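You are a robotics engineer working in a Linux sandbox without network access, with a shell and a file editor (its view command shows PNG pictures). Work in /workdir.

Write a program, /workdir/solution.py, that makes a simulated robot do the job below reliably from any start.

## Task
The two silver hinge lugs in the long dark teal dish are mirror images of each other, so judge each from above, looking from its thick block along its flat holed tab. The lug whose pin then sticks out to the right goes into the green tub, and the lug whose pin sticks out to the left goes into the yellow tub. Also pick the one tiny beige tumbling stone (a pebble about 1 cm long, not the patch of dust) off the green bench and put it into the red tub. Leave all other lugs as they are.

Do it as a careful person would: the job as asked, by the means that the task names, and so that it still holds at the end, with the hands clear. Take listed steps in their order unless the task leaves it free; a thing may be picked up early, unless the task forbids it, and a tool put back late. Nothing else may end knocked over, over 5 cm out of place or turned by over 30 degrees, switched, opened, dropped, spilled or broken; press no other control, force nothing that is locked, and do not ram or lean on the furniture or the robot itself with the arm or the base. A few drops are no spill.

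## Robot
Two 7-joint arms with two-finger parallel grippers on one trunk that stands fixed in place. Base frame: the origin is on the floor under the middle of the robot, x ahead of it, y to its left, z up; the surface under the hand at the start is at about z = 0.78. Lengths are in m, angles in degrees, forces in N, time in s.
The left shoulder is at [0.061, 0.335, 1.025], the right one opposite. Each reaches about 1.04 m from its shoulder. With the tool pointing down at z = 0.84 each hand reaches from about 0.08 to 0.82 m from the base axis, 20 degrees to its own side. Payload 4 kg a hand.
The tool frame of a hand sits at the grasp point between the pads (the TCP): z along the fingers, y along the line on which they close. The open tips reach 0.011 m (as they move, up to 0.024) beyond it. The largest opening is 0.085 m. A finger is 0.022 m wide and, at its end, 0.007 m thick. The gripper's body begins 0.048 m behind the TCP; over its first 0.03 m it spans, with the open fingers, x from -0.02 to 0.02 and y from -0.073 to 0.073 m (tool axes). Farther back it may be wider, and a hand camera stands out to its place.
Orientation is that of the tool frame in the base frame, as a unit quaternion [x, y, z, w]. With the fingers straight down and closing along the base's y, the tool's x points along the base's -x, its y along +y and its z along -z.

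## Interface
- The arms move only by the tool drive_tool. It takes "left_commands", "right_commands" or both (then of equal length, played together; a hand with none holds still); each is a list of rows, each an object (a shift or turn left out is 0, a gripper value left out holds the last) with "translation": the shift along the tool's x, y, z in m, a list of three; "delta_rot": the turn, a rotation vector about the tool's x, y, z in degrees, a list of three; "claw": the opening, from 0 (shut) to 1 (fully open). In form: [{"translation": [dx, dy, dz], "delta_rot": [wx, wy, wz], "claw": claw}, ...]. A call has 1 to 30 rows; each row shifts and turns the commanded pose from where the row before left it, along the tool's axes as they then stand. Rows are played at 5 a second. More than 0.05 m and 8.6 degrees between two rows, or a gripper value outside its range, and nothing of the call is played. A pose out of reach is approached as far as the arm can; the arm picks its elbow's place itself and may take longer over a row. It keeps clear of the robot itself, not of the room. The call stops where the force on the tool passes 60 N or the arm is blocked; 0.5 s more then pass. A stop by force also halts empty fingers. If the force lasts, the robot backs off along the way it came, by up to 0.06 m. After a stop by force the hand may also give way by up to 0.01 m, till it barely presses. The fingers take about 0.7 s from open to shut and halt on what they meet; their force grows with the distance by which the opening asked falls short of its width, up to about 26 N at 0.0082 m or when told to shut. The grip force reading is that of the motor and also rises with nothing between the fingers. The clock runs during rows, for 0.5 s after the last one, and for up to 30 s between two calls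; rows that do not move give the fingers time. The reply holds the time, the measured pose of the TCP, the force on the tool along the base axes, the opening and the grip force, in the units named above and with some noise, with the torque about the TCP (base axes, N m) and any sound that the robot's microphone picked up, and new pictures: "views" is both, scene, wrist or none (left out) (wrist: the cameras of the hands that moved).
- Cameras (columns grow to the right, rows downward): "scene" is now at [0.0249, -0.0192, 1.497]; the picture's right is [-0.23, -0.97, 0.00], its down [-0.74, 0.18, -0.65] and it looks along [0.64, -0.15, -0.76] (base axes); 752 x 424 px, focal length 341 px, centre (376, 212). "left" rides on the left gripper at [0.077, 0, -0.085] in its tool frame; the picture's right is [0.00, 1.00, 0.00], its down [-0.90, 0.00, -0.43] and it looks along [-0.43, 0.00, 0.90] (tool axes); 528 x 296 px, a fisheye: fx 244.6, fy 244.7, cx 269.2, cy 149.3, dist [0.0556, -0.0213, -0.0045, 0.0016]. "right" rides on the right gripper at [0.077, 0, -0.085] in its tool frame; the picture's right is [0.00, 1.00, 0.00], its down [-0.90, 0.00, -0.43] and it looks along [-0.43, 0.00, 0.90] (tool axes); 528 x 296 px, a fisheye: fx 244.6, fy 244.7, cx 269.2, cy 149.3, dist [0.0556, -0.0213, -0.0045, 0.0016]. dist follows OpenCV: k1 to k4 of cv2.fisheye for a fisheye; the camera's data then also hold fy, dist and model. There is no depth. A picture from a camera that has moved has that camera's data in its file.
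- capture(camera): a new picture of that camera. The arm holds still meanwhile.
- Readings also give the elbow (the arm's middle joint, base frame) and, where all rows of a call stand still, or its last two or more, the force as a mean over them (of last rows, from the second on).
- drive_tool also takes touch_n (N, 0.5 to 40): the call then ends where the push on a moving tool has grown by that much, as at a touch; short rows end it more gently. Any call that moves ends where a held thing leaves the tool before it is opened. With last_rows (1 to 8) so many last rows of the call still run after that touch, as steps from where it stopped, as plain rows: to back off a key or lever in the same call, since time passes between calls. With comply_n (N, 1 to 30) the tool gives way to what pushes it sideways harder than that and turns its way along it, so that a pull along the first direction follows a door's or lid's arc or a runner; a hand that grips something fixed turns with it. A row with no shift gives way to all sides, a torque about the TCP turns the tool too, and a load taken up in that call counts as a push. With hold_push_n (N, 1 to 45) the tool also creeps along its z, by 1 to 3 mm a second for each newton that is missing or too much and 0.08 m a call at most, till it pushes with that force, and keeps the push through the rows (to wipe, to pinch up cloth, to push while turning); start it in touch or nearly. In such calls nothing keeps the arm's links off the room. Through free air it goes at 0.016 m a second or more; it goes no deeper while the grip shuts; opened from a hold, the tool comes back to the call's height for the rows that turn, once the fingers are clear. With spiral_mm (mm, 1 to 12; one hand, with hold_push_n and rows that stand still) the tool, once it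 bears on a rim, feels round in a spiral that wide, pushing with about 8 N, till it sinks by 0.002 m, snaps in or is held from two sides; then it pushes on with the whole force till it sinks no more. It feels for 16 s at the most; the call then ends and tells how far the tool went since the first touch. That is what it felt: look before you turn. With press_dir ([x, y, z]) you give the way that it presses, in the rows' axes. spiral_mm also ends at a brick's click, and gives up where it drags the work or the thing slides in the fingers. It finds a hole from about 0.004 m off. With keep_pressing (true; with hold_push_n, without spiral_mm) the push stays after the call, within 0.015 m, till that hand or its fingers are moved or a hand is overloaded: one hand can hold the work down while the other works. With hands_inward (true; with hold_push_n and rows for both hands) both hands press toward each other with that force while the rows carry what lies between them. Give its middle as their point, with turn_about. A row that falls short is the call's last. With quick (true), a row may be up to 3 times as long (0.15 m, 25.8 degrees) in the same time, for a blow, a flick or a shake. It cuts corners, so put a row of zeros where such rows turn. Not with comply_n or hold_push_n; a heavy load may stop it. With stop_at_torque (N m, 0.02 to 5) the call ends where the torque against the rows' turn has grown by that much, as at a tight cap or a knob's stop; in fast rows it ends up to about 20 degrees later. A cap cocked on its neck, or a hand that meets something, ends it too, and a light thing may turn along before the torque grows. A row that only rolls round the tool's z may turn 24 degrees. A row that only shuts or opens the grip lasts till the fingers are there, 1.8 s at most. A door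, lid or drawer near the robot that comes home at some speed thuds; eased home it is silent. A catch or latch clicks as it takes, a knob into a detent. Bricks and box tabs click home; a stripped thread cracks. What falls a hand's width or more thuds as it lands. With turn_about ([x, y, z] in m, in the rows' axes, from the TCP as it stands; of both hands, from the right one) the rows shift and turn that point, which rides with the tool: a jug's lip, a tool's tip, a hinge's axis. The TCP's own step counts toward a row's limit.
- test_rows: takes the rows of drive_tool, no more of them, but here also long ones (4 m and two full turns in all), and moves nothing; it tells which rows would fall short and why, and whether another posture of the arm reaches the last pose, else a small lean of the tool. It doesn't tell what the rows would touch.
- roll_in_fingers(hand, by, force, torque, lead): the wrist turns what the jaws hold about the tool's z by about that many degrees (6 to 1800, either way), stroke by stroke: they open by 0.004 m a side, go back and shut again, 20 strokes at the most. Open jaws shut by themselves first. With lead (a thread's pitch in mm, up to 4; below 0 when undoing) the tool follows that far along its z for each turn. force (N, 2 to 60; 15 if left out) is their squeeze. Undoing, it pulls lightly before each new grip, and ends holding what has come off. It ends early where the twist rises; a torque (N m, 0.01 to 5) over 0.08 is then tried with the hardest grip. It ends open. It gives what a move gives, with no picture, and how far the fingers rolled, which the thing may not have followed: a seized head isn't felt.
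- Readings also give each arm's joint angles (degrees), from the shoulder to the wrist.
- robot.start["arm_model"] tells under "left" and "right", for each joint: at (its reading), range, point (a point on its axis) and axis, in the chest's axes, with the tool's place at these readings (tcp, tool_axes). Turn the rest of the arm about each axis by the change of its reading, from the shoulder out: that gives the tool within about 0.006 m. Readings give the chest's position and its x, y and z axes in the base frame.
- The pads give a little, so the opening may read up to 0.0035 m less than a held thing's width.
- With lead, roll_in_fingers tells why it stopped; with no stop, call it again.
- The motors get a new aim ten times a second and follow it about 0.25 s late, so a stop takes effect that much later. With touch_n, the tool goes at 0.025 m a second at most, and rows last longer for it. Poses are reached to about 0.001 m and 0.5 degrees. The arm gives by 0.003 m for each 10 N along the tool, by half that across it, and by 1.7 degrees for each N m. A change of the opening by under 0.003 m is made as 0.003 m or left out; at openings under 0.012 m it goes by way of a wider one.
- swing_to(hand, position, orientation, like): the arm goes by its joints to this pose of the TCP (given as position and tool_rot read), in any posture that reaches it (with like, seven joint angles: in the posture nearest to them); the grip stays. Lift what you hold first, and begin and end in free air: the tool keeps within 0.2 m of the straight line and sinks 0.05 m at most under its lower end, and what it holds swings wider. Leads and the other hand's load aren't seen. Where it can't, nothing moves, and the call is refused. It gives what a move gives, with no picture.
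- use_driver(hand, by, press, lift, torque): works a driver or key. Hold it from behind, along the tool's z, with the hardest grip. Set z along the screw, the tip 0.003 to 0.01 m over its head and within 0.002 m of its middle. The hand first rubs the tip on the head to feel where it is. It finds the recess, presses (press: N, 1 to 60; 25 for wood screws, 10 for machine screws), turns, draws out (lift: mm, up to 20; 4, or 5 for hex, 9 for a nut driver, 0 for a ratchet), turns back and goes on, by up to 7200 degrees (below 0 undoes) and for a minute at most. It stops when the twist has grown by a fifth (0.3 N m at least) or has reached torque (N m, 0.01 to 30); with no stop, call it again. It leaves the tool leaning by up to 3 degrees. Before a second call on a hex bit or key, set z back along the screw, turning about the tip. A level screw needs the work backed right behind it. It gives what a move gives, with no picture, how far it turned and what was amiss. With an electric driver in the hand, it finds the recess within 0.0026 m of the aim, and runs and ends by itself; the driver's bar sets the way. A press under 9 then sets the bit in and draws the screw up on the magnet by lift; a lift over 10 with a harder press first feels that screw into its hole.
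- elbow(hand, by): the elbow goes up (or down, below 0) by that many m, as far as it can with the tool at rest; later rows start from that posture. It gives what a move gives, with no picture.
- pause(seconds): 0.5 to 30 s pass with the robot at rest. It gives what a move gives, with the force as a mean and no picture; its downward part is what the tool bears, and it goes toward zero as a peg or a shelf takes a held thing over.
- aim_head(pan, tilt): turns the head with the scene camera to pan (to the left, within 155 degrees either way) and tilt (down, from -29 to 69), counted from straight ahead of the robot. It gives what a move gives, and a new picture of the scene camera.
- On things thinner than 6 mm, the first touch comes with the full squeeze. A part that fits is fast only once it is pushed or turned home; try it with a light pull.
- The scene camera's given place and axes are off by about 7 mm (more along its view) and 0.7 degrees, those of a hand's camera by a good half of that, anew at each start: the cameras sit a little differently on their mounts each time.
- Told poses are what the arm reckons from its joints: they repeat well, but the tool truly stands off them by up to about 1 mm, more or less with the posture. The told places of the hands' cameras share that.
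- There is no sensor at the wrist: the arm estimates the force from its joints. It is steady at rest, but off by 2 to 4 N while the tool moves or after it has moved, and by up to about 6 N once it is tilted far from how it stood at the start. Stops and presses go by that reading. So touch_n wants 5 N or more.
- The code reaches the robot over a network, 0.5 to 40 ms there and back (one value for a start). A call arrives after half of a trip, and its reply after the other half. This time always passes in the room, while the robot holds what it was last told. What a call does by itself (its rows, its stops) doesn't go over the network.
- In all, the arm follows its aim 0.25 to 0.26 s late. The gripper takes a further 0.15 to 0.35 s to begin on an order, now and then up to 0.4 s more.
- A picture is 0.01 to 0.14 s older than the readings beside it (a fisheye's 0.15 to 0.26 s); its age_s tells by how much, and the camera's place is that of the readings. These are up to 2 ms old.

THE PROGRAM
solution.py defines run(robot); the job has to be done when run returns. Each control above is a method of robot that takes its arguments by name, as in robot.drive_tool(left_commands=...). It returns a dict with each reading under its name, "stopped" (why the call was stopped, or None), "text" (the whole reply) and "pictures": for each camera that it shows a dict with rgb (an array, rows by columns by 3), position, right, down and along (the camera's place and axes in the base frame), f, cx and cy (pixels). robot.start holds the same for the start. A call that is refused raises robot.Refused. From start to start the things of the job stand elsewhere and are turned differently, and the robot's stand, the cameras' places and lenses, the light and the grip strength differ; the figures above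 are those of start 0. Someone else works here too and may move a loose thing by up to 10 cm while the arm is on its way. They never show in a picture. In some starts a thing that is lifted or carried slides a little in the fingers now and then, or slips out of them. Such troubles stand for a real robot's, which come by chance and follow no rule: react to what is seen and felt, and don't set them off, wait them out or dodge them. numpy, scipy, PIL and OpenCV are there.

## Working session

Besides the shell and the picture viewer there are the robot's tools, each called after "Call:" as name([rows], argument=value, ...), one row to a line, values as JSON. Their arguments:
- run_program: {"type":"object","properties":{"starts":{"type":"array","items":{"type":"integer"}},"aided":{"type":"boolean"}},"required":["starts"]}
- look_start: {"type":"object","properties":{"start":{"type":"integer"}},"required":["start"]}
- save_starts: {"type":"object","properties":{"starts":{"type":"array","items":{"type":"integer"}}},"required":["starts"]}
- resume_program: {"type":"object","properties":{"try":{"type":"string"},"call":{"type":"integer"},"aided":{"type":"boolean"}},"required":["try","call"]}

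Start 0 reads:
time_s: 0.0
left_position: [0.4484, 0.1012, 1.1026]
left_tool_rot: [0.0, 1.0, 0.0, 0.0]
left_wrist_force: [0.0, 0.0, 0.0]
left_torque: [0.0, 0.0, 0.0]
left_gripper_width: 0.0851
left_gripper_force: 0.1
left_joint angles: [14.1, 20.9, -25.1, 72.4, 8.7, 88.5, 142.1]
left_elbow: [0.205, 0.2999, 1.4189]
right_position: [0.4906, -0.3543, 1.0856]
right_tool_rot: [0.0, 1.0, 0.0, 0.0]
right_wrist_force: [0.0, 0.0, 0.0]
right_torque: [0.0, 0.0, 0.0]
right_gripper_width: 0.0851
right_gripper_force: 0.0
right_joint angles: [39.8, 25.0, 67.7, 81.2, -23.0, 88.9, -153.6]
right_elbow: [0.2072, -0.2199, 1.404]
chest position: [-0.0001, -0.0, 1.0247]
chest axes: [[1.0, -0.0002, 0.0], [0.0002, 1.0, 0.0], [0.0, 0.0, 1.0]]
head pan, tilt: [-13.4, 49.1]
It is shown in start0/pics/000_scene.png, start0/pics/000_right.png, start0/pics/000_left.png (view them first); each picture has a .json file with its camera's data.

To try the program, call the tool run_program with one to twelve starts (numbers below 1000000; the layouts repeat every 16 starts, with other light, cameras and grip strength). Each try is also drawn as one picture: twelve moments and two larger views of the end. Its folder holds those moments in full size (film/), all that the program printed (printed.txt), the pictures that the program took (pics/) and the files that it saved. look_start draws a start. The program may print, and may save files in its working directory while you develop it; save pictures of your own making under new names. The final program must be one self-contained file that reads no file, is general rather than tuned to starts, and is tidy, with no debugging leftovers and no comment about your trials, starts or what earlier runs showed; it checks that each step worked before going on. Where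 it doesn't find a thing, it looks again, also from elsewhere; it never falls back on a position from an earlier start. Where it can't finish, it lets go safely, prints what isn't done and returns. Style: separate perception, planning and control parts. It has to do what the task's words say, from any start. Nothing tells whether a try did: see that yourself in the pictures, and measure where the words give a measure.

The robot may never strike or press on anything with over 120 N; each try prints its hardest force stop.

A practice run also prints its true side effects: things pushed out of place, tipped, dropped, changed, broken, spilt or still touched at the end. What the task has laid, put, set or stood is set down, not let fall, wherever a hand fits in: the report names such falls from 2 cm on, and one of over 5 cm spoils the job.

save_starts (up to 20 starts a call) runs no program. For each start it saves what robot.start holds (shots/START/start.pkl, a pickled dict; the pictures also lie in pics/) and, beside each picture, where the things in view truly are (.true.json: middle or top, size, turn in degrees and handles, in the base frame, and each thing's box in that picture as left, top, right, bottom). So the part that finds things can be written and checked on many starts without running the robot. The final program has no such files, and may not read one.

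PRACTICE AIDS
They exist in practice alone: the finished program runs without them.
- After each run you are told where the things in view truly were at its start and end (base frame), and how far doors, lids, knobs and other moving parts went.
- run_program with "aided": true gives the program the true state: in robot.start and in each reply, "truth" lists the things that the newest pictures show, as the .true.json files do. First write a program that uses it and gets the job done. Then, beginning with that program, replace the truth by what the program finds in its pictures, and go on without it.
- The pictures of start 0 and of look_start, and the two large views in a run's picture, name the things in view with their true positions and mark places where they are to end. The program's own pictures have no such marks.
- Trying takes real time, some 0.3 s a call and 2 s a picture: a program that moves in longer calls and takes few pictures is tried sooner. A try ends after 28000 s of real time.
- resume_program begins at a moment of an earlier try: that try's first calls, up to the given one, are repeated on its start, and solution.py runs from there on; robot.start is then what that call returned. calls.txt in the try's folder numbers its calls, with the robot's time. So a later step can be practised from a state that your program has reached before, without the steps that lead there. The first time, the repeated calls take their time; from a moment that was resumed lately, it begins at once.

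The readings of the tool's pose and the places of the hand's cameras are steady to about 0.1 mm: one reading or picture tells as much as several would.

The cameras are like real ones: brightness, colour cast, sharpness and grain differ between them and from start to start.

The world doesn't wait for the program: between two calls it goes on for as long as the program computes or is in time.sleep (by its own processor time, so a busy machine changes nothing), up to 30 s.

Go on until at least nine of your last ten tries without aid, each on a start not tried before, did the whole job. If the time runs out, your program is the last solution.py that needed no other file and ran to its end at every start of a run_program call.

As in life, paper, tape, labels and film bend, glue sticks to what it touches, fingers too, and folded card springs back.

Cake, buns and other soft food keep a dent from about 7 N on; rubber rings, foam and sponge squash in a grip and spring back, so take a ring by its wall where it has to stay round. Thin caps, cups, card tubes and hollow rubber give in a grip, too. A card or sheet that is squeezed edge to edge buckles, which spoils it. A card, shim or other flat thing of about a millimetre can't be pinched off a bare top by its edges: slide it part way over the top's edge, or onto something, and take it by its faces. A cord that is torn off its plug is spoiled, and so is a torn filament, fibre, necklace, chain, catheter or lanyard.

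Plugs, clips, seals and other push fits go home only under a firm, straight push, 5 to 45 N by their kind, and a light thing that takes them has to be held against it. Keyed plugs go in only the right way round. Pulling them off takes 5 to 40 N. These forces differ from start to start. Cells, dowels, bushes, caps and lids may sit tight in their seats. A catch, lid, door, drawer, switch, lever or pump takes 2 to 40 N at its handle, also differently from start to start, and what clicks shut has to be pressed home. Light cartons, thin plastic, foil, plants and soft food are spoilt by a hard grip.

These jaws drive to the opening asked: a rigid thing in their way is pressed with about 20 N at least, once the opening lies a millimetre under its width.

```bash
cd /workdir; ls -laR . | head -50; cat start0/pics/*.json; nproc; python3 -c "import cv2,scipy,numpy;print(cv2.__version__,scipy.__version__,numpy.__version__)"; pip list 2>/dev/null
```

```text
.:
total 16
drwxr-xr-x  4 agent agent 4096 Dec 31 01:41 .
drwxr-xr-x 22 root  root  4096 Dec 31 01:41 ..
drwxr-xr-x  2 agent agent 4096 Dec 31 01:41 pics
drwxr-xr-x  3 agent agent 4096 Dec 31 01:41 start0

./pics:
total 8
drwxr-xr-x 2 agent agent 4096 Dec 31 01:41 .
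drwxr-xr-x 4 agent agent 4096 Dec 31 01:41 ..

./start0:
total 12
drwxr-xr-x 3 agent agent 4096 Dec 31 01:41 .
drwxr-xr-x 4 agent agent 4096 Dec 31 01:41 ..
drwxr-xr-x 2 agent agent 4096 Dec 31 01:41 pics

./start0/pics:
total 948
drwxr-xr-x 2 agent agent   4096 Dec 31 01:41 .
drwxr-xr-x 3 agent agent   4096 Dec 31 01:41 ..
-rw-r--r-- 1 agent agent    270 Jan  1  1970 000_left.json
-rw-r--r-- 1 agent agent 263124 Jan  1  1970 000_left.png
-rw-r--r-- 1 agent agent    273 Jan  1  1970 000_right.json
-rw-r--r-- 1 agent agent 229049 Jan  1  1970 000_right.png
-rw-r--r-- 1 agent agent    199 Jan  1  1970 000_scene.json
-rw-r--r-- 1 agent agent 453333 Jan  1  1970 000_scene.png
{"position": [0.3712, 0.1016, 1.1869], "right": [0.0017, 1.0, 0.0007], "down": [0.9035, -0.0019, 0.4286], "along": [0.4286, -0.0, -0.9035], "f": 244.6, "cx": 269.2, "cy": 149.3, "fy": 244.7, "dist": [0.0556, -0.0213, -0.0045, 0.0016], "model": "fisheye", "age_s": 0.249}{"position": [0.4133, -0.3551, 1.1701], "right": [0.0014, 1.0, 0.0012], "down": [0.9036, -0.0018, 0.4284], "along": [0.4284, 0.0005, -0.9036], "f": 244.6, "cx": 269.2, "cy": 149.3, "fy": 244.7, "dist": [0.0556, -0.0213, -0.0045, 0.0016], "model": "fisheye", "age_s": 0.211}{"position": [0.0249, -0.0192, 1.497], "right": [-0.2316, -0.9728, 0.0], "down": [-0.7353, 0.1751, -0.6547], "along": [0.6369, -0.1516, -0.7559], "f": 340.7, "cx": 376.0, "cy": 212.0, "age_s": 0.033}2
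4.12.0 1.16.1 2.3.5
```

View /workdir/start0/pics/000_scene.png

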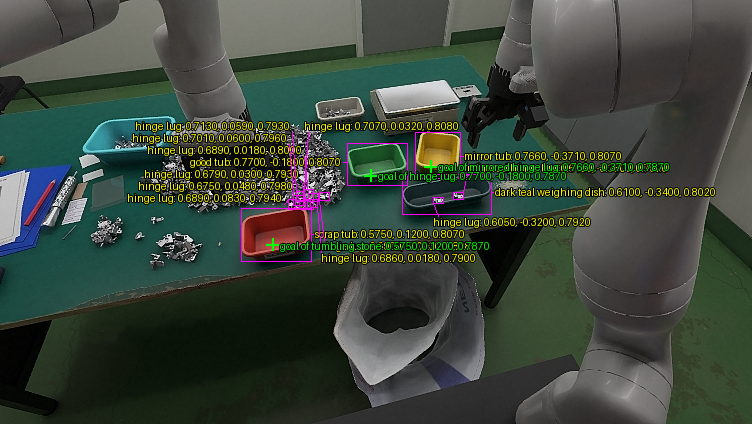

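View /workdir/start0/pics/000_right.png

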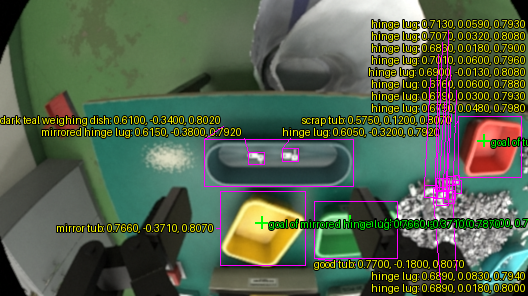

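View /workdir/start0/pics/000_left.png

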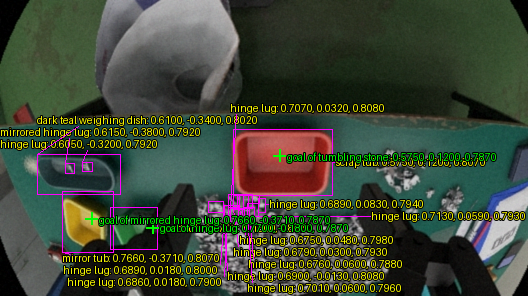

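Call:
save_starts(starts=[0,1,2,3,4,5,6,7,8,9,10,11,12,13,14,15])

```text
shots/0: start.pkl, pics/000_scene.true.json, pics/000_right.true.json, pics/000_left.true.json
shots/1: start.pkl, pics/000_scene.true.json, pics/000_right.true.json, pics/000_left.true.json
shots/2: start.pkl, pics/000_scene.true.json, pics/000_right.true.json, pics/000_left.true.json
shots/3: start.pkl, pics/000_scene.true.json, pics/000_right.true.json, pics/000_left.true.json
shots/4: start.pkl, pics/000_scene.true.json, pics/000_right.true.json, pics/000_left.true.json
shots/5: start.pkl, pics/000_scene.true.json, pics/000_right.true.json, pics/000_left.true.json
shots/6: start.pkl, pics/000_scene.true.json, pics/000_right.true.json, pics/000_left.true.json
shots/7: start.pkl, pics/000_scene.true.json, pics/000_right.true.json, pics/000_left.true.json
shots/8: start.pkl, pics/000_scene.true.json, pics/000_right.true.json, pics/000_left.true.json
shots/9: start.pkl, pics/000_scene.true.json, pics/000_right.true.json, pics/000_left.true.json
shots/10: start.pkl, pics/000_scene.true.json, pics/000_right.true.json, pics/000_left.true.json
shots/11: start.pkl, pics/000_scene.true.json, pics/000_right.true.json, pics/000_left.true.json
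shots/12: start.pkl, pics/000_scene.true.json, pics/000_right.true.json, pics/000_left.true.json
shots/13: start.pkl, pics/000_scene.true.json, pics/000_right.true.json, pics/000_left.true.json
shots/14: start.pkl, pics/000_scene.true.json, pics/000_right.true.json, pics/000_left.true.json
shots/15: start.pkl, pics/000_scene.true.json, pics/000_right.true.json, pics/000_left.true.json
```

```bash
cd /workdir; ls shots/0 shots/0/pics; cat shots/0/pics/000_scene.true.json | head -c 5000; echo; python3 -c "
import pickle
d=pickle.load(open('shots/0/start.pkl','rb'))
for k,v in d.items():
    if k=='pictures':
        for c,p in v.items(): print(c,{a:(b if a!='rgb' else b.shape) for a,b in p.items()})
    else: print(k,repr(v))
"
```

```text
shots/0:
pics
start.pkl

shots/0/pics:
000_left.json
000_left.png
000_left.true.json
000_right.json
000_right.png
000_right.true.json
000_scene.json
000_scene.png
000_scene.true.json
{"time_s": 0.0, "things": [{"name": "hinge lug", "centre": [0.605, -0.32, 0.792], "size": [0.028, 0.021, 0.016], "yaw": -90.0, "tilt": 0, "foot_top_z": [0.784, 0.8], "box": [433, 197, 443, 203]}, {"name": "good tub", "centre": [0.77, -0.18, 0.807], "size": [0.164, 0.124, 0.055], "yaw": -90.0, "tilt": 0, "foot_top_z": [0.78, 0.835], "box": [347, 143, 407, 185]}, {"name": "mirrored hinge lug", "centre": [0.615, -0.38, 0.792], "size": [0.028, 0.021, 0.016], "yaw": -90.0, "tilt": 0, "foot_top_z": [0.784, 0.8], "box": [453, 192, 463, 199]}, {"name": "mirror tub", "centre": [0.766, -0.371, 0.807], "size": [0.164, 0.124, 0.055], "yaw": -25.0, "tilt": 0, "foot_top_z": [0.78, 0.835], "box": [415, 132, 460, 178]}, {"name": "scrap tub", "centre": [0.575, 0.12, 0.807], "size": [0.164, 0.124, 0.055], "yaw": -90.0, "tilt": 0, "foot_top_z": [0.78, 0.835], "box": [241, 208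, 311, 261]}, {"name": "dark teal weighing dish", "centre": [0.61, -0.34, 0.802], "size": [0.25, 0.085, 0.045], "yaw": -90.0, "tilt": 0, "foot_top_z": [0.78, 0.825], "box": [402, 174, 491, 214]}, {"name": "hinge lug", "centre": [0.675, 0.048, 0.798], "size": [0.028, 0.021, 0.016], "yaw": -35.0, "tilt": 50, "foot_top_z": [0.78, 0.816], "box": [299, 200, 307, 209]}, {"name": "hinge lug", "centre": [0.679, 0.03, 0.793], "size": [0.028, 0.021, 0.016], "yaw": -19.0, "tilt": 49, "foot_top_z": [0.775, 0.811], "box": [305, 199, 313, 209]}, {"name": "hinge lug", "centre": [0.676, 0.06, 0.788], "size": [0.028, 0.021, 0.016], "yaw": -56.0, "tilt": 0, "foot_top_z": [0.78, 0.796]}, {"name": "hinge lug", "centre": [0.689, 0.083, 0.794], "size": [0.028, 0.021, 0.016], "yaw": -132.0, "tilt": 90, "foot_top_z": [0.78, 0.808], "box": [288, 199, 295, 209]}, {"name": "hinge lug", "centre": [0.689, 0.018, 0.8], "size": [0.028, 0.021, 0.016], "yaw": 131.0, "tilt": 151, "foot_top_z": [0.786, 0.814], "box": [308, 193, 318, 201]}, {"name": "hinge lug", "centre": [0.69, -0.013, 0.808], "size": [0.028, 0.021, 0.016], "yaw": 80.0, "tilt": 20, "foot_top_z": [0.795, 0.821], "box": [319, 192, 329, 200]}, {"name": "hinge lug", "centre": [0.701, 0.06, 0.796], "size": [0.028, 0.021, 0.016], "yaw": 23.0, "tilt": 52, "foot_top_z": [0.78, 0.812], "box": [293, 195, 303, 205]}, {"name": "hinge lug", "centre": [0.686, 0.018, 0.79], "size": [0.028, 0.021, 0.016], "yaw": -140.0, "tilt": 90, "foot_top_z": [0.78, 0.801], "box": [310, 199, 317, 207]}, {"name": "hinge lug", "centre": [0.707, 0.032, 0.808], "size": [0.028, 0.021, 0.016], "yaw": 140.0, "tilt": 34, "foot_top_z": [0.792, 0.823], "box": [304, 189, 313, 199]}, {"name": "hinge lug", "centre": [0.713, 0.059, 0.793], "size": [0.028, 0.021, 0.016], "yaw": 137.0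, "tilt": 107, "foot_top_z": [0.777, 0.81], "box": [296, 191, 303, 201]}]}
stopped None
text 'time_s: 0.0\nleft_position: [0.4484, 0.1012, 1.1026]\nleft_tool_rot: [0.0, 1.0, 0.0, 0.0]\nleft_wrist_force: [0.0, 0.0, 0.0]\nleft_torque: [0.0, 0.0, 0.0]\nleft_gripper_width: 0.0851\nleft_gripper_force: 0.1\nleft_joint angles: [14.1, 20.9, -25.1, 72.4, 8.7, 88.5, 142.1]\nleft_elbow: [0.205, 0.2999, 1.4189]\nright_position: [0.4906, -0.3543, 1.0856]\nright_tool_rot: [0.0, 1.0, 0.0, 0.0]\nright_wrist_force: [0.0, 0.0, 0.0]\nright_torque: [0.0, 0.0, 0.0]\nright_gripper_width: 0.0851\nright_gripper_force: 0.0\nright_joint angles: [39.8, 25.0, 67.7, 81.2, -23.0, 88.9, -153.6]\nright_elbow: [0.2072, -0.2199, 1.404]\nchest position: [-0.0001, -0.0, 1.0247]\nchest axes: [[1.0, -0.0002, 0.0], [0.0002, 1.0, 0.0], [0.0, 0.0, 1.0]]\nhead pan, tilt: [-13.4, 49.1]'
time_s 0.0
left_position [0.4484, 0.1012, 1.1026]
left_tool_rot [0.0, 1.0, 0.0, 0.0]
left_wrist_force [0.0, 0.0, 0.0]
left_torque [0.0, 0.0, 0.0]
left_gripper_width 0.0851
left_gripper_force 0.1
left_joint angles [14.1, 20.9, -25.1, 72.4, 8.7, 88.5, 142.1]
left_elbow [0.205, 0.2999, 1.4189]
right_position [0.4906, -0.3543, 1.0856]
right_tool_rot [0.0, 1.0, 0.0, 0.0]
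right_wrist_force [0.0, 0.0, 0.0]
right_torque [0.0, 0.0, 0.0]
right_gripper_width 0.0851
right_gripper_force 0.0
right_joint angles [39.8, 25.0, 67.7, 81.2, -23.0, 88.9, -153.6]
right_elbow [0.2072, -0.2199, 1.404]
chest position [-0.0001, -0.0, 1.0247]
chest axes [[1.0, -0.0002, 0.0], [0.0002, 1.0, 0.0], [0.0, 0.0, 1.0]]
head pan, tilt [-13.4, 49.1]
scene {'position': array([ 0.0249, -0.0192,  1.497 ]), 'right': array([-0.2316, -0.9728,  0.    ]), 'down': array([-0.7353,  0.1751, -0.6547]), 'along': array([ 0.6369, -0.1516, -0.7559]), 'f': 340.7, 'cx': 376.0, 'cy': 212.0, 'age_s': 0.033, 'rgb': (424, 752, 3)}
right {'position': array([ 0.4133, -0.3551,  1.1701]), 'right': array([0.0014, 1.    , 0.0012]), 'down': array([ 0.9036, -0.0018,  0.4284]), 'along': array([ 4.284e-01,  5.000e-04, -9.036e-01]), 'f': 244.6, 'cx': 269.2, 'cy': 149.3, 'fy': 244.7, 'dist': array([ 0.0556, -0.0213, -0.0045,  0.0016]), 'model': 'fisheye', 'age_s': 0.211, 'rgb': (296, 528, 3)}
left {'position': array([0.3712, 0.1016, 1.1869]), 'right': array([1.7e-03, 1.0e+00, 7.0e-04]), 'down': array([ 0.9035, -0.0019,  0.4286]), 'along': array([ 0.4286, -0.    , -0.9035]), 'f': 244.6, 'cx': 269.2, 'cy': 149.3, 'fy': 244.7, 'dist': array([ 0.0556, -0.0213, -0.0045,  0.0016]), 'model': 'fisheye', 'age_s': 0.249, 'rgb': (296, 528, 3)}
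arm_model {'left': {'at': [14.06, 20.88, -25.12, 72.41, 8.7, 88.54, 142.09], 'range': [[-175.0, 175.0], [-126.0, 126.0], [-175.0, 175.0], [2.0, 145.0], [-175.0, 175.0], [-117.0, 117.0], [-175.0, 175.0]], 'point': [[0.06, 0.33, -0.1284], [0.0613, 0.3352, 0.0], [0.1356, 0.3232, 0.1966], [0.2045, 0.3, 0.3941], [0.365, 0.1669, 0.3898], [0.4484, 0.1017, 0.3871], [0.4483, 0.1015, 0.2197]], 'axis': [[0.0, 0.0, -1.0], [0.2429, 0.97, 0.0], [0.3458, -0.0866, 0.9343], [0.6047, 0.782, -0.1513], [0.7885, -0.6146, -0.0252], [0.6148, 0.7887, -0.0001], [0.0002, -0.0003, -1.0]], 'slides': [False, False, False, False, False, False, False], 'tcp': [0.4483, 0.1014, 0.0776], 'tool_axes': [[-1.0, 0.0005, -0.0002], [0.0005, 1.0, -0.0003], [0.0002, -0.0003, -1.0]]}, 'right': {'at': [39.77, 24.96, 67.74, 81.24, -23.0, 88.88, -153.58], 'range': [[-175.0, 175.0], [-126.0, 126.0], [-175.0, 175.0], [2.0, 145.0], [-175.0, 175.0], [-117.0, 117.0], [-175.0, 175.0]], 'point': [[0.06, -0.33, -0.1284], [0.0634, -0.3341, 0.0], [0.1358, -0.2822, 0.1907], [0.2066, -0.2202, 0.379], [0.3958, -0.3076, 0.3723], [0.4907, -0.3546, 0.3702], [0.4907, -0.3544, 0.2027]], 'axis': [[0.0, 0.0, 1.0], [-0.6397, 0.7686, 0.0], [-0.3244, -0.27, -0.9066], [0.4026, 0.8278, -0.3906], [-0.8954, 0.4449, 0.02], [0.445, 0.8955, 0.0001], [0.0003, -0.0002, 1.0]], 'slides': [False, False, False, False, False, False, False], 'tcp': [0.4907, -0.3543, 0.0607], 'tool_axes': [[-1.0, 0.0, 0.0003], [0.0, 1.0, 0.0002], [-0.0003, 0.0002, -1.0]]}}
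```

```bash
cd /workdir; python3 -c "
import json,pickle
for s in range(16):
    d=pickle.load(open(f'shots/{s}/start.pkl','rb'))
    print('---',s,d['left_position'],d['right_position'],d['head pan, tilt'],d['chest position'])
    seen={}
    for c in ['scene','left','right']:
        for t in json.load(open(f'shots/{s}/pics/000_{c}.true.json'))['things']:
            seen[(t['name'],tuple(t['centre']))]=t
    n=0
    for k,t in seen.items():
        if t['name']=='hinge lug' and not (t['tilt']==0 and t['foot_top_z'][0]>0.001+min(x['foot_top_z'][0] for x in seen.values() if 'tub' in x['name'])): n+=1; continue
        print({a:b for a,b in t.items() if a!='box'})
    print('others',n)
"
python3 -c "
from PIL import Image
for k in range(4):
    W=Image.new('RGB',(752*2,424*2))
    for i in range(4):
        W.paste(Image.open(f'/workdir/shots/{k*4+i}/pics/000_scene.png'),((i%2)*752,(i//2)*424))
    W.save(f'/tmp/sc{k}.png')
"
```

```text
--- 0 [0.4484, 0.1012, 1.1026] [0.4906, -0.3543, 1.0856] [-13.4, 49.1] [-0.0001, -0.0, 1.0247]
{'name': 'hinge lug', 'centre': [0.605, -0.32, 0.792], 'size': [0.028, 0.021, 0.016], 'yaw': -90.0, 'tilt': 0, 'foot_top_z': [0.784, 0.8]}
{'name': 'good tub', 'centre': [0.77, -0.18, 0.807], 'size': [0.164, 0.124, 0.055], 'yaw': -90.0, 'tilt': 0, 'foot_top_z': [0.78, 0.835]}
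{'name': 'mirrored hinge lug', 'centre': [0.615, -0.38, 0.792], 'size': [0.028, 0.021, 0.016], 'yaw': -90.0, 'tilt': 0, 'foot_top_z': [0.784, 0.8]}
{'name': 'mirror tub', 'centre': [0.766, -0.371, 0.807], 'size': [0.164, 0.124, 0.055], 'yaw': -25.0, 'tilt': 0, 'foot_top_z': [0.78, 0.835]}
{'name': 'scrap tub', 'centre': [0.575, 0.12, 0.807], 'size': [0.164, 0.124, 0.055], 'yaw': -90.0, 'tilt': 0, 'foot_top_z': [0.78, 0.835]}
{'name': 'dark teal weighing dish', 'centre': [0.61, -0.34, 0.802], 'size': [0.25, 0.085, 0.045], 'yaw': -90.0, 'tilt': 0, 'foot_top_z': [0.78, 0.825]}
others 10
--- 1 [0.4387, 0.1381, 1.0877] [0.4582, -0.2923, 1.0848] [-12.0, 47.4] [0.0001, -0.0001, 1.0249]
{'name': 'hinge lug', 'centre': [0.605, -0.27, 0.792], 'size': [0.028, 0.021, 0.016], 'yaw': -90.0, 'tilt': 0, 'foot_top_z': [0.784, 0.8]}
{'name': 'good tub', 'centre': [0.77, -0.13, 0.807], 'size': [0.164, 0.124, 0.055], 'yaw': -90.0, 'tilt': 0, 'foot_top_z': [0.78, 0.835]}
{'name': 'mirrored hinge lug', 'centre': [0.615, -0.33, 0.792], 'size': [0.028, 0.021, 0.016], 'yaw': -90.0, 'tilt': 0, 'foot_top_z': [0.784, 0.8]}
{'name': 'mirror tub', 'centre': [0.79, -0.352, 0.807], 'size': [0.164, 0.124, 0.055], 'yaw': 80.0, 'tilt': 0, 'foot_top_z': [0.78, 0.835]}
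{'name': 'scrap tub', 'centre': [0.575, 0.17, 0.807], 'size': [0.164, 0.124, 0.055], 'yaw': -90.0, 'tilt': 0, 'foot_top_z': [0.78, 0.835]}
{'name': 'dark teal weighing dish', 'centre': [0.61, -0.29, 0.802], 'size': [0.25, 0.085, 0.045], 'yaw': -90.0, 'tilt': 0, 'foot_top_z': [0.78, 0.825]}
others 10
--- 2 [0.4477, 0.1079, 1.0737] [0.418, -0.192, 1.092] [10.4, 47.3] [-0.0, 0.0001, 1.0247]
{'name': 'hinge lug', 'centre': [0.605, -0.22, 0.792], 'size': [0.028, 0.021, 0.016], 'yaw': -90.0, 'tilt': 0, 'foot_top_z': [0.784, 0.8]}
{'name': 'good tub', 'centre': [0.77, -0.08, 0.807], 'size': [0.164, 0.124, 0.055], 'yaw': -90.0, 'tilt': 0, 'foot_top_z': [0.78, 0.835]}
{'name': 'mirrored hinge lug', 'centre': [0.615, -0.28, 0.792], 'size': [0.028, 0.021, 0.016], 'yaw': -90.0, 'tilt': 0, 'foot_top_z': [0.784, 0.8]}
{'name': 'mirror tub', 'centre': [0.792, -0.316, 0.807], 'size': [0.164, 0.124, 0.055], 'yaw': 24.0, 'tilt': 0, 'foot_top_z': [0.78, 0.835]}
{'name': 'scrap tub', 'centre': [0.575, 0.22, 0.807], 'size': [0.164, 0.124, 0.055], 'yaw': -90.0, 'tilt': 0, 'foot_top_z': [0.78, 0.835]}
{'name': 'dark teal weighing dish', 'centre': [0.61, -0.24, 0.802], 'size': [0.25, 0.085, 0.045], 'yaw': -90.0, 'tilt': 0, 'foot_top_z': [0.78, 0.825]}
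others 10
--- 3 [0.4358, 0.1483, 1.1032] [0.4253, -0.1743, 1.0849] [10.5, 47.0] [-0.0001, 0.0001, 1.0248]
{'name': 'hinge lug', 'centre': [0.605, -0.22, 0.792], 'size': [0.028, 0.021, 0.016], 'yaw': -90.0, 'tilt': 0, 'foot_top_z': [0.784, 0.8]}
{'name': 'good tub', 'centre': [0.77, -0.08, 0.807], 'size': [0.164, 0.124, 0.055], 'yaw': -90.0, 'tilt': 0, 'foot_top_z': [0.78, 0.835]}
{'name': 'mirrored hinge lug', 'centre': [0.615, -0.28, 0.792], 'size': [0.028, 0.021, 0.016], 'yaw': -90.0, 'tilt': 0, 'foot_top_z': [0.784, 0.8]}
{'name': 'mirror tub', 'centre': [0.766, -0.304, 0.807], 'size': [0.164, 0.124, 0.055], 'yaw': -127.0, 'tilt': 0, 'foot_top_z': [0.78, 0.835]}
{'name': 'scrap tub', 'centre': [0.575, 0.22, 0.807], 'size': [0.164, 0.124, 0.055], 'yaw': -90.0, 'tilt': 0, 'foot_top_z': [0.78, 0.835]}
{'name': 'dark teal weighing dish', 'centre': [0.61, -0.24, 0.802], 'size': [0.25, 0.085, 0.045], 'yaw': -90.0, 'tilt': 0, 'foot_top_z': [0.78, 0.825]}
others 10
--- 4 [0.3703, 0.066, 1.1427] [0.4783, -0.2596, 1.0551] [3.5, 46.9] [-0.0001, -0.0, 1.025]
{'name': 'hinge lug', 'centre': [0.555, -0.27, 0.792], 'size': [0.028, 0.021, 0.016], 'yaw': -90.0, 'tilt': 0, 'foot_top_z': [0.784, 0.8]}
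{'name': 'good tub', 'centre': [0.72, -0.13, 0.807], 'size': [0.164, 0.124, 0.055], 'yaw': -90.0, 'tilt': 0, 'foot_top_z': [0.78, 0.835]}
{'name': 'mirrored hinge lug', 'centre': [0.565, -0.33, 0.792], 'size': [0.028, 0.021, 0.016], 'yaw': -90.0, 'tilt': 0, 'foot_top_z': [0.784, 0.8]}
{'name': 'mirror tub', 'centre': [0.701, -0.301, 0.807], 'size': [0.164, 0.124, 0.055], 'yaw': -3.0, 'tilt': 0, 'foot_top_z': [0.78, 0.835]}
{'name': 'scrap tub', 'centre': [0.525, 0.17, 0.807], 'size': [0.164, 0.124, 0.055], 'yaw': -90.0, 'tilt': 0, 'foot_top_z': [0.78, 0.835]}
{'name': 'dark teal weighing dish', 'centre': [0.56, -0.29, 0.802], 'size': [0.25, 0.085, 0.045], 'yaw': -90.0, 'tilt': 0, 'foot_top_z': [0.78, 0.825]}
others 10
--- 5 [0.4233, 0.1805, 1.0967] [0.4176, -0.1929, 1.1129] [3.1, 44.4] [0.0001, 0.0002, 1.0247]
{'name': 'hinge lug', 'centre': [0.555, -0.22, 0.792], 'size': [0.028, 0.021, 0.016], 'yaw': -90.0, 'tilt': 0, 'foot_top_z': [0.784, 0.8]}
{'name': 'good tub', 'centre': [0.72, -0.08, 0.807], 'size': [0.164, 0.124, 0.055], 'yaw': -90.0, 'tilt': 0, 'foot_top_z': [0.78, 0.835]}
{'name': 'mirrored hinge lug', 'centre': [0.565, -0.28, 0.792], 'size': [0.028, 0.021, 0.016], 'yaw': -90.0, 'tilt': 0, 'foot_top_z': [0.784, 0.8]}
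{'name': 'mirror tub', 'centre': [0.724, -0.293, 0.807], 'size': [0.164, 0.124, 0.055], 'yaw': 155.0, 'tilt': 0, 'foot_top_z': [0.78, 0.835]}
{'name': 'scrap tub', 'centre': [0.525, 0.22, 0.807], 'size': [0.164, 0.124, 0.055], 'yaw': -90.0, 'tilt': 0, 'foot_top_z': [0.78, 0.835]}
{'name': 'dark teal weighing dish', 'centre': [0.56, -0.24, 0.802], 'size': [0.25, 0.085, 0.045], 'yaw': -90.0, 'tilt': 0, 'foot_top_z': [0.78, 0.825]}
others 10
--- 6 [0.3592, 0.1121, 1.15] [0.4718, -0.2703, 1.0554] [3.1, 55.6] [0.0, 0.0001, 1.0248]
{'name': 'hinge lug', 'centre': [0.605, -0.27, 0.792], 'size': [0.028, 0.021, 0.016], 'yaw': -90.0, 'tilt': 0, 'foot_top_z': [0.784, 0.8]}
{'name': 'good tub', 'centre': [0.77, -0.13, 0.807], 'size': [0.164, 0.124, 0.055], 'yaw': -90.0, 'tilt': 0, 'foot_top_z': [0.78, 0.835]}
{'name': 'mirrored hinge lug', 'centre': [0.615, -0.33, 0.792], 'size': [0.028, 0.021, 0.016], 'yaw': -90.0, 'tilt': 0, 'foot_top_z': [0.784, 0.8]}
{'name': 'mirror tub', 'centre': [0.766, -0.336, 0.807], 'size': [0.164, 0.124, 0.055], 'yaw': -66.0, 'tilt': 0, 'foot_top_z': [0.78, 0.835]}
{'name': 'scrap tub', 'centre': [0.575, 0.17, 0.807], 'size': [0.164, 0.124, 0.055], 'yaw': -90.0, 'tilt': 0, 'foot_top_z': [0.78, 0.835]}
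{'name': 'dark teal weighing dish', 'centre': [0.61, -0.29, 0.802], 'size': [0.25, 0.085, 0.045], 'yaw': -90.0, 'tilt': 0, 'foot_top_z': [0.78, 0.825]}
others 6
--- 7 [0.4408, 0.1309, 1.1225] [0.4182, -0.1914, 1.1552] [3.3, 42.4] [-0.0001, 0.0001, 1.0249]
{'name': 'hinge lug', 'centre': [0.605, -0.22, 0.792], 'size': [0.028, 0.021, 0.016], 'yaw': -90.0, 'tilt': 0, 'foot_top_z': [0.784, 0.8]}
{'name': 'good tub', 'centre': [0.77, -0.08, 0.807], 'size': [0.164, 0.124, 0.055], 'yaw': -90.0, 'tilt': 0, 'foot_top_z': [0.78, 0.835]}
{'name': 'mirrored hinge lug', 'centre': [0.615, -0.28, 0.792], 'size': [0.028, 0.021, 0.016], 'yaw': -90.0, 'tilt': 0, 'foot_top_z': [0.784, 0.8]}
{'name': 'mirror tub', 'centre': [0.749, -0.292, 0.807], 'size': [0.164, 0.124, 0.055], 'yaw': 104.0, 'tilt': 0, 'foot_top_z': [0.78, 0.835]}
{'name': 'scrap tub', 'centre': [0.575, 0.22, 0.807], 'size': [0.164, 0.124, 0.055], 'yaw': -90.0, 'tilt': 0, 'foot_top_z': [0.78, 0.835]}
{'name': 'dark teal weighing dish', 'centre': [0.61, -0.24, 0.802], 'size': [0.25, 0.085, 0.045], 'yaw': -90.0, 'tilt': 0, 'foot_top_z': [0.78, 0.825]}
others 10
--- 8 [0.4233, 0.1793, 1.1298] [0.4292, -0.1665, 1.0822] [-2.6, 38.0] [0.0, -0.0002, 1.0247]
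{'name': 'hinge lug', 'centre': [0.605, -0.22, 0.792], 'size': [0.028, 0.021, 0.016], 'yaw': -90.0, 'tilt': 0, 'foot_top_z': [0.784, 0.8]}
{'name': 'good tub', 'centre': [0.77, -0.08, 0.807], 'size': [0.164, 0.124, 0.055], 'yaw': -90.0, 'tilt': 0, 'foot_top_z': [0.78, 0.835]}
{'name': 'mirrored hinge lug', 'centre': [0.615, -0.28, 0.792], 'size': [0.028, 0.021, 0.016], 'yaw': -90.0, 'tilt': 0, 'foot_top_z': [0.784, 0.8]}
{'name': 'mirror tub', 'centre': [0.752, -0.3, 0.807], 'size': [0.164, 0.124, 0.055], 'yaw': 109.0, 'tilt': 0, 'foot_top_z': [0.78, 0.835]}
{'name': 'scrap tub', 'centre': [0.575, 0.22, 0.807], 'size': [0.164, 0.124, 0.055], 'yaw': -90.0, 'tilt': 0, 'foot_top_z': [0.78, 0.835]}
{'name': 'dark teal weighing dish', 'centre': [0.61, -0.24, 0.802], 'size': [0.25, 0.085, 0.045], 'yaw': -90.0, 'tilt': 0, 'foot_top_z': [0.78, 0.825]}
others 10
--- 9 [0.4341, 0.1514, 1.0962] [0.4765, -0.2623, 1.0664] [19.1, 55.4] [-0.0, -0.0001, 1.0247]
{'name': 'hinge lug', 'centre': [0.555, -0.22, 0.792], 'size': [0.028, 0.021, 0.016], 'yaw': -90.0, 'tilt': 0, 'foot_top_z': [0.784, 0.8]}
{'name': 'good tub', 'centre': [0.72, -0.08, 0.807], 'size': [0.164, 0.124, 0.055], 'yaw': -90.0, 'tilt': 0, 'foot_top_z': [0.78, 0.835]}
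{'name': 'mirrored hinge lug', 'centre': [0.565, -0.28, 0.792], 'size': [0.028, 0.021, 0.016], 'yaw': -90.0, 'tilt': 0, 'foot_top_z': [0.784, 0.8]}
{'name': 'mirror tub', 'centre': [0.72, -0.26, 0.807], 'size': [0.164, 0.124, 0.055], 'yaw': -90.0, 'tilt': 0, 'foot_top_z': [0.78, 0.835]}
{'name': 'scrap tub', 'centre': [0.525, 0.22, 0.807], 'size': [0.164, 0.124, 0.055], 'yaw': -90.0, 'tilt': 0, 'foot_top_z': [0.78, 0.835]}
{'name': 'dark teal weighing dish', 'centre': [0.56, -0.24, 0.802], 'size': [0.25, 0.085, 0.045], 'yaw': -90.0, 'tilt': 0, 'foot_top_z': [0.78, 0.825]}
others 10
--- 10 [0.4303, 0.1618, 1.1437] [0.4147, -0.2001, 1.0964] [1.1, 50.5] [0.0001, 0.0001, 1.0247]
{'name': 'hinge lug', 'centre': [0.605, -0.27, 0.792], 'size': [0.028, 0.021, 0.016], 'yaw': -90.0, 'tilt': 0, 'foot_top_z': [0.784, 0.8]}
{'name': 'good tub', 'centre': [0.77, -0.13, 0.807], 'size': [0.164, 0.124, 0.055], 'yaw': -90.0, 'tilt': 0, 'foot_top_z': [0.78, 0.835]}
{'name': 'mirrored hinge lug', 'centre': [0.615, -0.33, 0.792], 'size': [0.028, 0.021, 0.016], 'yaw': -90.0, 'tilt': 0, 'foot_top_z': [0.784, 0.8]}
{'name': 'mirror tub', 'centre': [0.768, -0.367, 0.807], 'size': [0.164, 0.124, 0.055], 'yaw': 113.0, 'tilt': 0, 'foot_top_z': [0.78, 0.835]}
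{'name': 'scrap tub', 'centre': [0.575, 0.17, 0.807], 'size': [0.164, 0.124, 0.055], 'yaw': -90.0, 'tilt': 0, 'foot_top_z': [0.78, 0.835]}
{'name': 'dark teal weighing dish', 'centre': [0.61, -0.29, 0.802], 'size': [0.25, 0.085, 0.045], 'yaw': -90.0, 'tilt': 0, 'foot_top_z': [0.78, 0.825]}
others 10
--- 11 [0.4367, 0.1444, 1.0509] [0.4085, -0.2102, 1.1321] [0.8, 54.2] [-0.0, 0.0001, 1.0249]
{'name': 'hinge lug', 'centre': [0.605, -0.22, 0.792], 'size': [0.028, 0.021, 0.016], 'yaw': -90.0, 'tilt': 0, 'foot_top_z': [0.784, 0.8]}
{'name': 'good tub', 'centre': [0.77, -0.08, 0.807], 'size': [0.164, 0.124, 0.055], 'yaw': -90.0, 'tilt': 0, 'foot_top_z': [0.78, 0.835]}
{'name': 'mirrored hinge lug', 'centre': [0.615, -0.28, 0.792], 'size': [0.028, 0.021, 0.016], 'yaw': -90.0, 'tilt': 0, 'foot_top_z': [0.784, 0.8]}
{'name': 'mirror tub', 'centre': [0.767, -0.328, 0.807], 'size': [0.164, 0.124, 0.055], 'yaw': 142.0, 'tilt': 0, 'foot_top_z': [0.78, 0.835]}
{'name': 'scrap tub', 'centre': [0.575, 0.22, 0.807], 'size': [0.164, 0.124, 0.055], 'yaw': -90.0, 'tilt': 0, 'foot_top_z': [0.78, 0.835]}
others 11
--- 12 [0.4401, 0.1324, 1.1184] [0.4068, -0.2145, 1.0909] [-12.6, 36.8] [0.0002, 0.0, 1.0249]
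{'name': 'hinge lug', 'centre': [0.605, -0.27, 0.792], 'size': [0.028, 0.021, 0.016], 'yaw': -90.0, 'tilt': 0, 'foot_top_z': [0.784, 0.8]}
{'name': 'good tub', 'centre': [0.77, -0.13, 0.807], 'size': [0.164, 0.124, 0.055], 'yaw': -90.0, 'tilt': 0, 'foot_top_z': [0.78, 0.835]}
{'name': 'mirrored hinge lug', 'centre': [0.615, -0.33, 0.792], 'size': [0.028, 0.021, 0.016], 'yaw': -90.0, 'tilt': 0, 'foot_top_z': [0.784, 0.8]}
{'name': 'mirror tub', 'centre': [0.79, -0.357, 0.807], 'size': [0.164, 0.124, 0.055], 'yaw': 45.0, 'tilt': 0, 'foot_top_z': [0.78, 0.835]}
{'name': 'scrap tub', 'centre': [0.575, 0.17, 0.807], 'size': [0.164, 0.124, 0.055], 'yaw': -90.0, 'tilt': 0, 'foot_top_z': [0.78, 0.835]}
{'name': 'dark teal weighing dish', 'centre': [0.61, -0.29, 0.802], 'size': [0.25, 0.085, 0.045], 'yaw': -90.0, 'tilt': 0, 'foot_top_z': [0.78, 0.825]}
others 10
--- 13 [0.4157, 0.197, 1.1498] [0.4268, -0.1702, 1.0968] [1.9, 51.4] [0.0002, 0.0001, 1.0248]
{'name': 'hinge lug', 'centre': [0.605, -0.22, 0.792], 'size': [0.028, 0.021, 0.016], 'yaw': -90.0, 'tilt': 0, 'foot_top_z': [0.784, 0.8]}
{'name': 'good tub', 'centre': [0.77, -0.08, 0.807], 'size': [0.164, 0.124, 0.055], 'yaw': -90.0, 'tilt': 0, 'foot_top_z': [0.78, 0.835]}
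{'name': 'mirrored hinge lug', 'centre': [0.615, -0.28, 0.792], 'size': [0.028, 0.021, 0.016], 'yaw': -90.0, 'tilt': 0, 'foot_top_z': [0.784, 0.8]}
{'name': 'mirror tub', 'centre': [0.768, -0.371, 0.807], 'size': [0.164, 0.124, 0.055], 'yaw': 121.0, 'tilt': 0, 'foot_top_z': [0.78, 0.835]}
{'name': 'scrap tub', 'centre': [0.575, 0.22, 0.807], 'size': [0.164, 0.124, 0.055], 'yaw': -90.0, 'tilt': 0, 'foot_top_z': [0.78, 0.835]}
{'name': 'dark teal weighing dish', 'centre': [0.61, -0.24, 0.802], 'size': [0.25, 0.085, 0.045], 'yaw': -90.0, 'tilt': 0, 'foot_top_z': [0.78, 0.825]}
others 3
--- 14 [0.3694, 0.0696, 1.1314] [0.4565, -0.295, 1.054] [-14.1, 37.2] [0.0, -0.0001, 1.0248]
{'name': 'hinge lug', 'centre': [0.605, -0.27, 0.792], 'size': [0.028, 0.021, 0.016], 'yaw': -90.0, 'tilt': 0, 'foot_top_z': [0.784, 0.8]}
{'name': 'good tub', 'centre': [0.77, -0.13, 0.807], 'size': [0.164, 0.124, 0.055], 'yaw': -90.0, 'tilt': 0, 'foot_top_z': [0.78, 0.835]}
{'name': 'mirrored hinge lug', 'centre': [0.615, -0.33, 0.792], 'size': [0.028, 0.021, 0.016], 'yaw': -90.0, 'tilt': 0, 'foot_top_z': [0.784, 0.8]}
{'name': 'mirror tub', 'centre': [0.77, -0.31, 0.807], 'size': [0.164, 0.124, 0.055], 'yaw': -90.0, 'tilt': 0, 'foot_top_z': [0.78, 0.835]}
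{'name': 'scrap tub', 'centre': [0.575, 0.17, 0.807], 'size': [0.164, 0.124, 0.055], 'yaw': -90.0, 'tilt': 0, 'foot_top_z': [0.78, 0.835]}
{'name': 'dark teal weighing dish', 'centre': [0.61, -0.29, 0.802], 'size': [0.25, 0.085, 0.045], 'yaw': -90.0, 'tilt': 0, 'foot_top_z': [0.78, 0.825]}
others 0
--- 15 [0.4526, 0.0808, 1.1079] [0.3893, -0.2456, 1.1251] [-18.8, 56.2] [0.0001, -0.0, 1.0247]
{'name': 'hinge lug', 'centre': [0.605, -0.27, 0.792], 'size': [0.028, 0.021, 0.016], 'yaw': -90.0, 'tilt': 0, 'foot_top_z': [0.784, 0.8]}
{'name': 'good tub', 'centre': [0.77, -0.13, 0.807], 'size': [0.164, 0.124, 0.055], 'yaw': -90.0, 'tilt': 0, 'foot_top_z': [0.78, 0.835]}
{'name': 'mirrored hinge lug', 'centre': [0.615, -0.33, 0.792], 'size': [0.028, 0.021, 0.016], 'yaw': -90.0, 'tilt': 0, 'foot_top_z': [0.784, 0.8]}
{'name': 'mirror tub', 'centre': [0.782, -0.413, 0.807], 'size': [0.164, 0.124, 0.055], 'yaw': 140.0, 'tilt': 0, 'foot_top_z': [0.78, 0.835]}
{'name': 'scrap tub', 'centre': [0.575, 0.17, 0.807], 'size': [0.164, 0.124, 0.055], 'yaw': -90.0, 'tilt': 0, 'foot_top_z': [0.78, 0.835]}
{'name': 'dark teal weighing dish', 'centre': [0.61, -0.29, 0.802], 'size': [0.25, 0.085, 0.045], 'yaw': -90.0, 'tilt': 0, 'foot_top_z': [0.78, 0.825]}
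others 10
```

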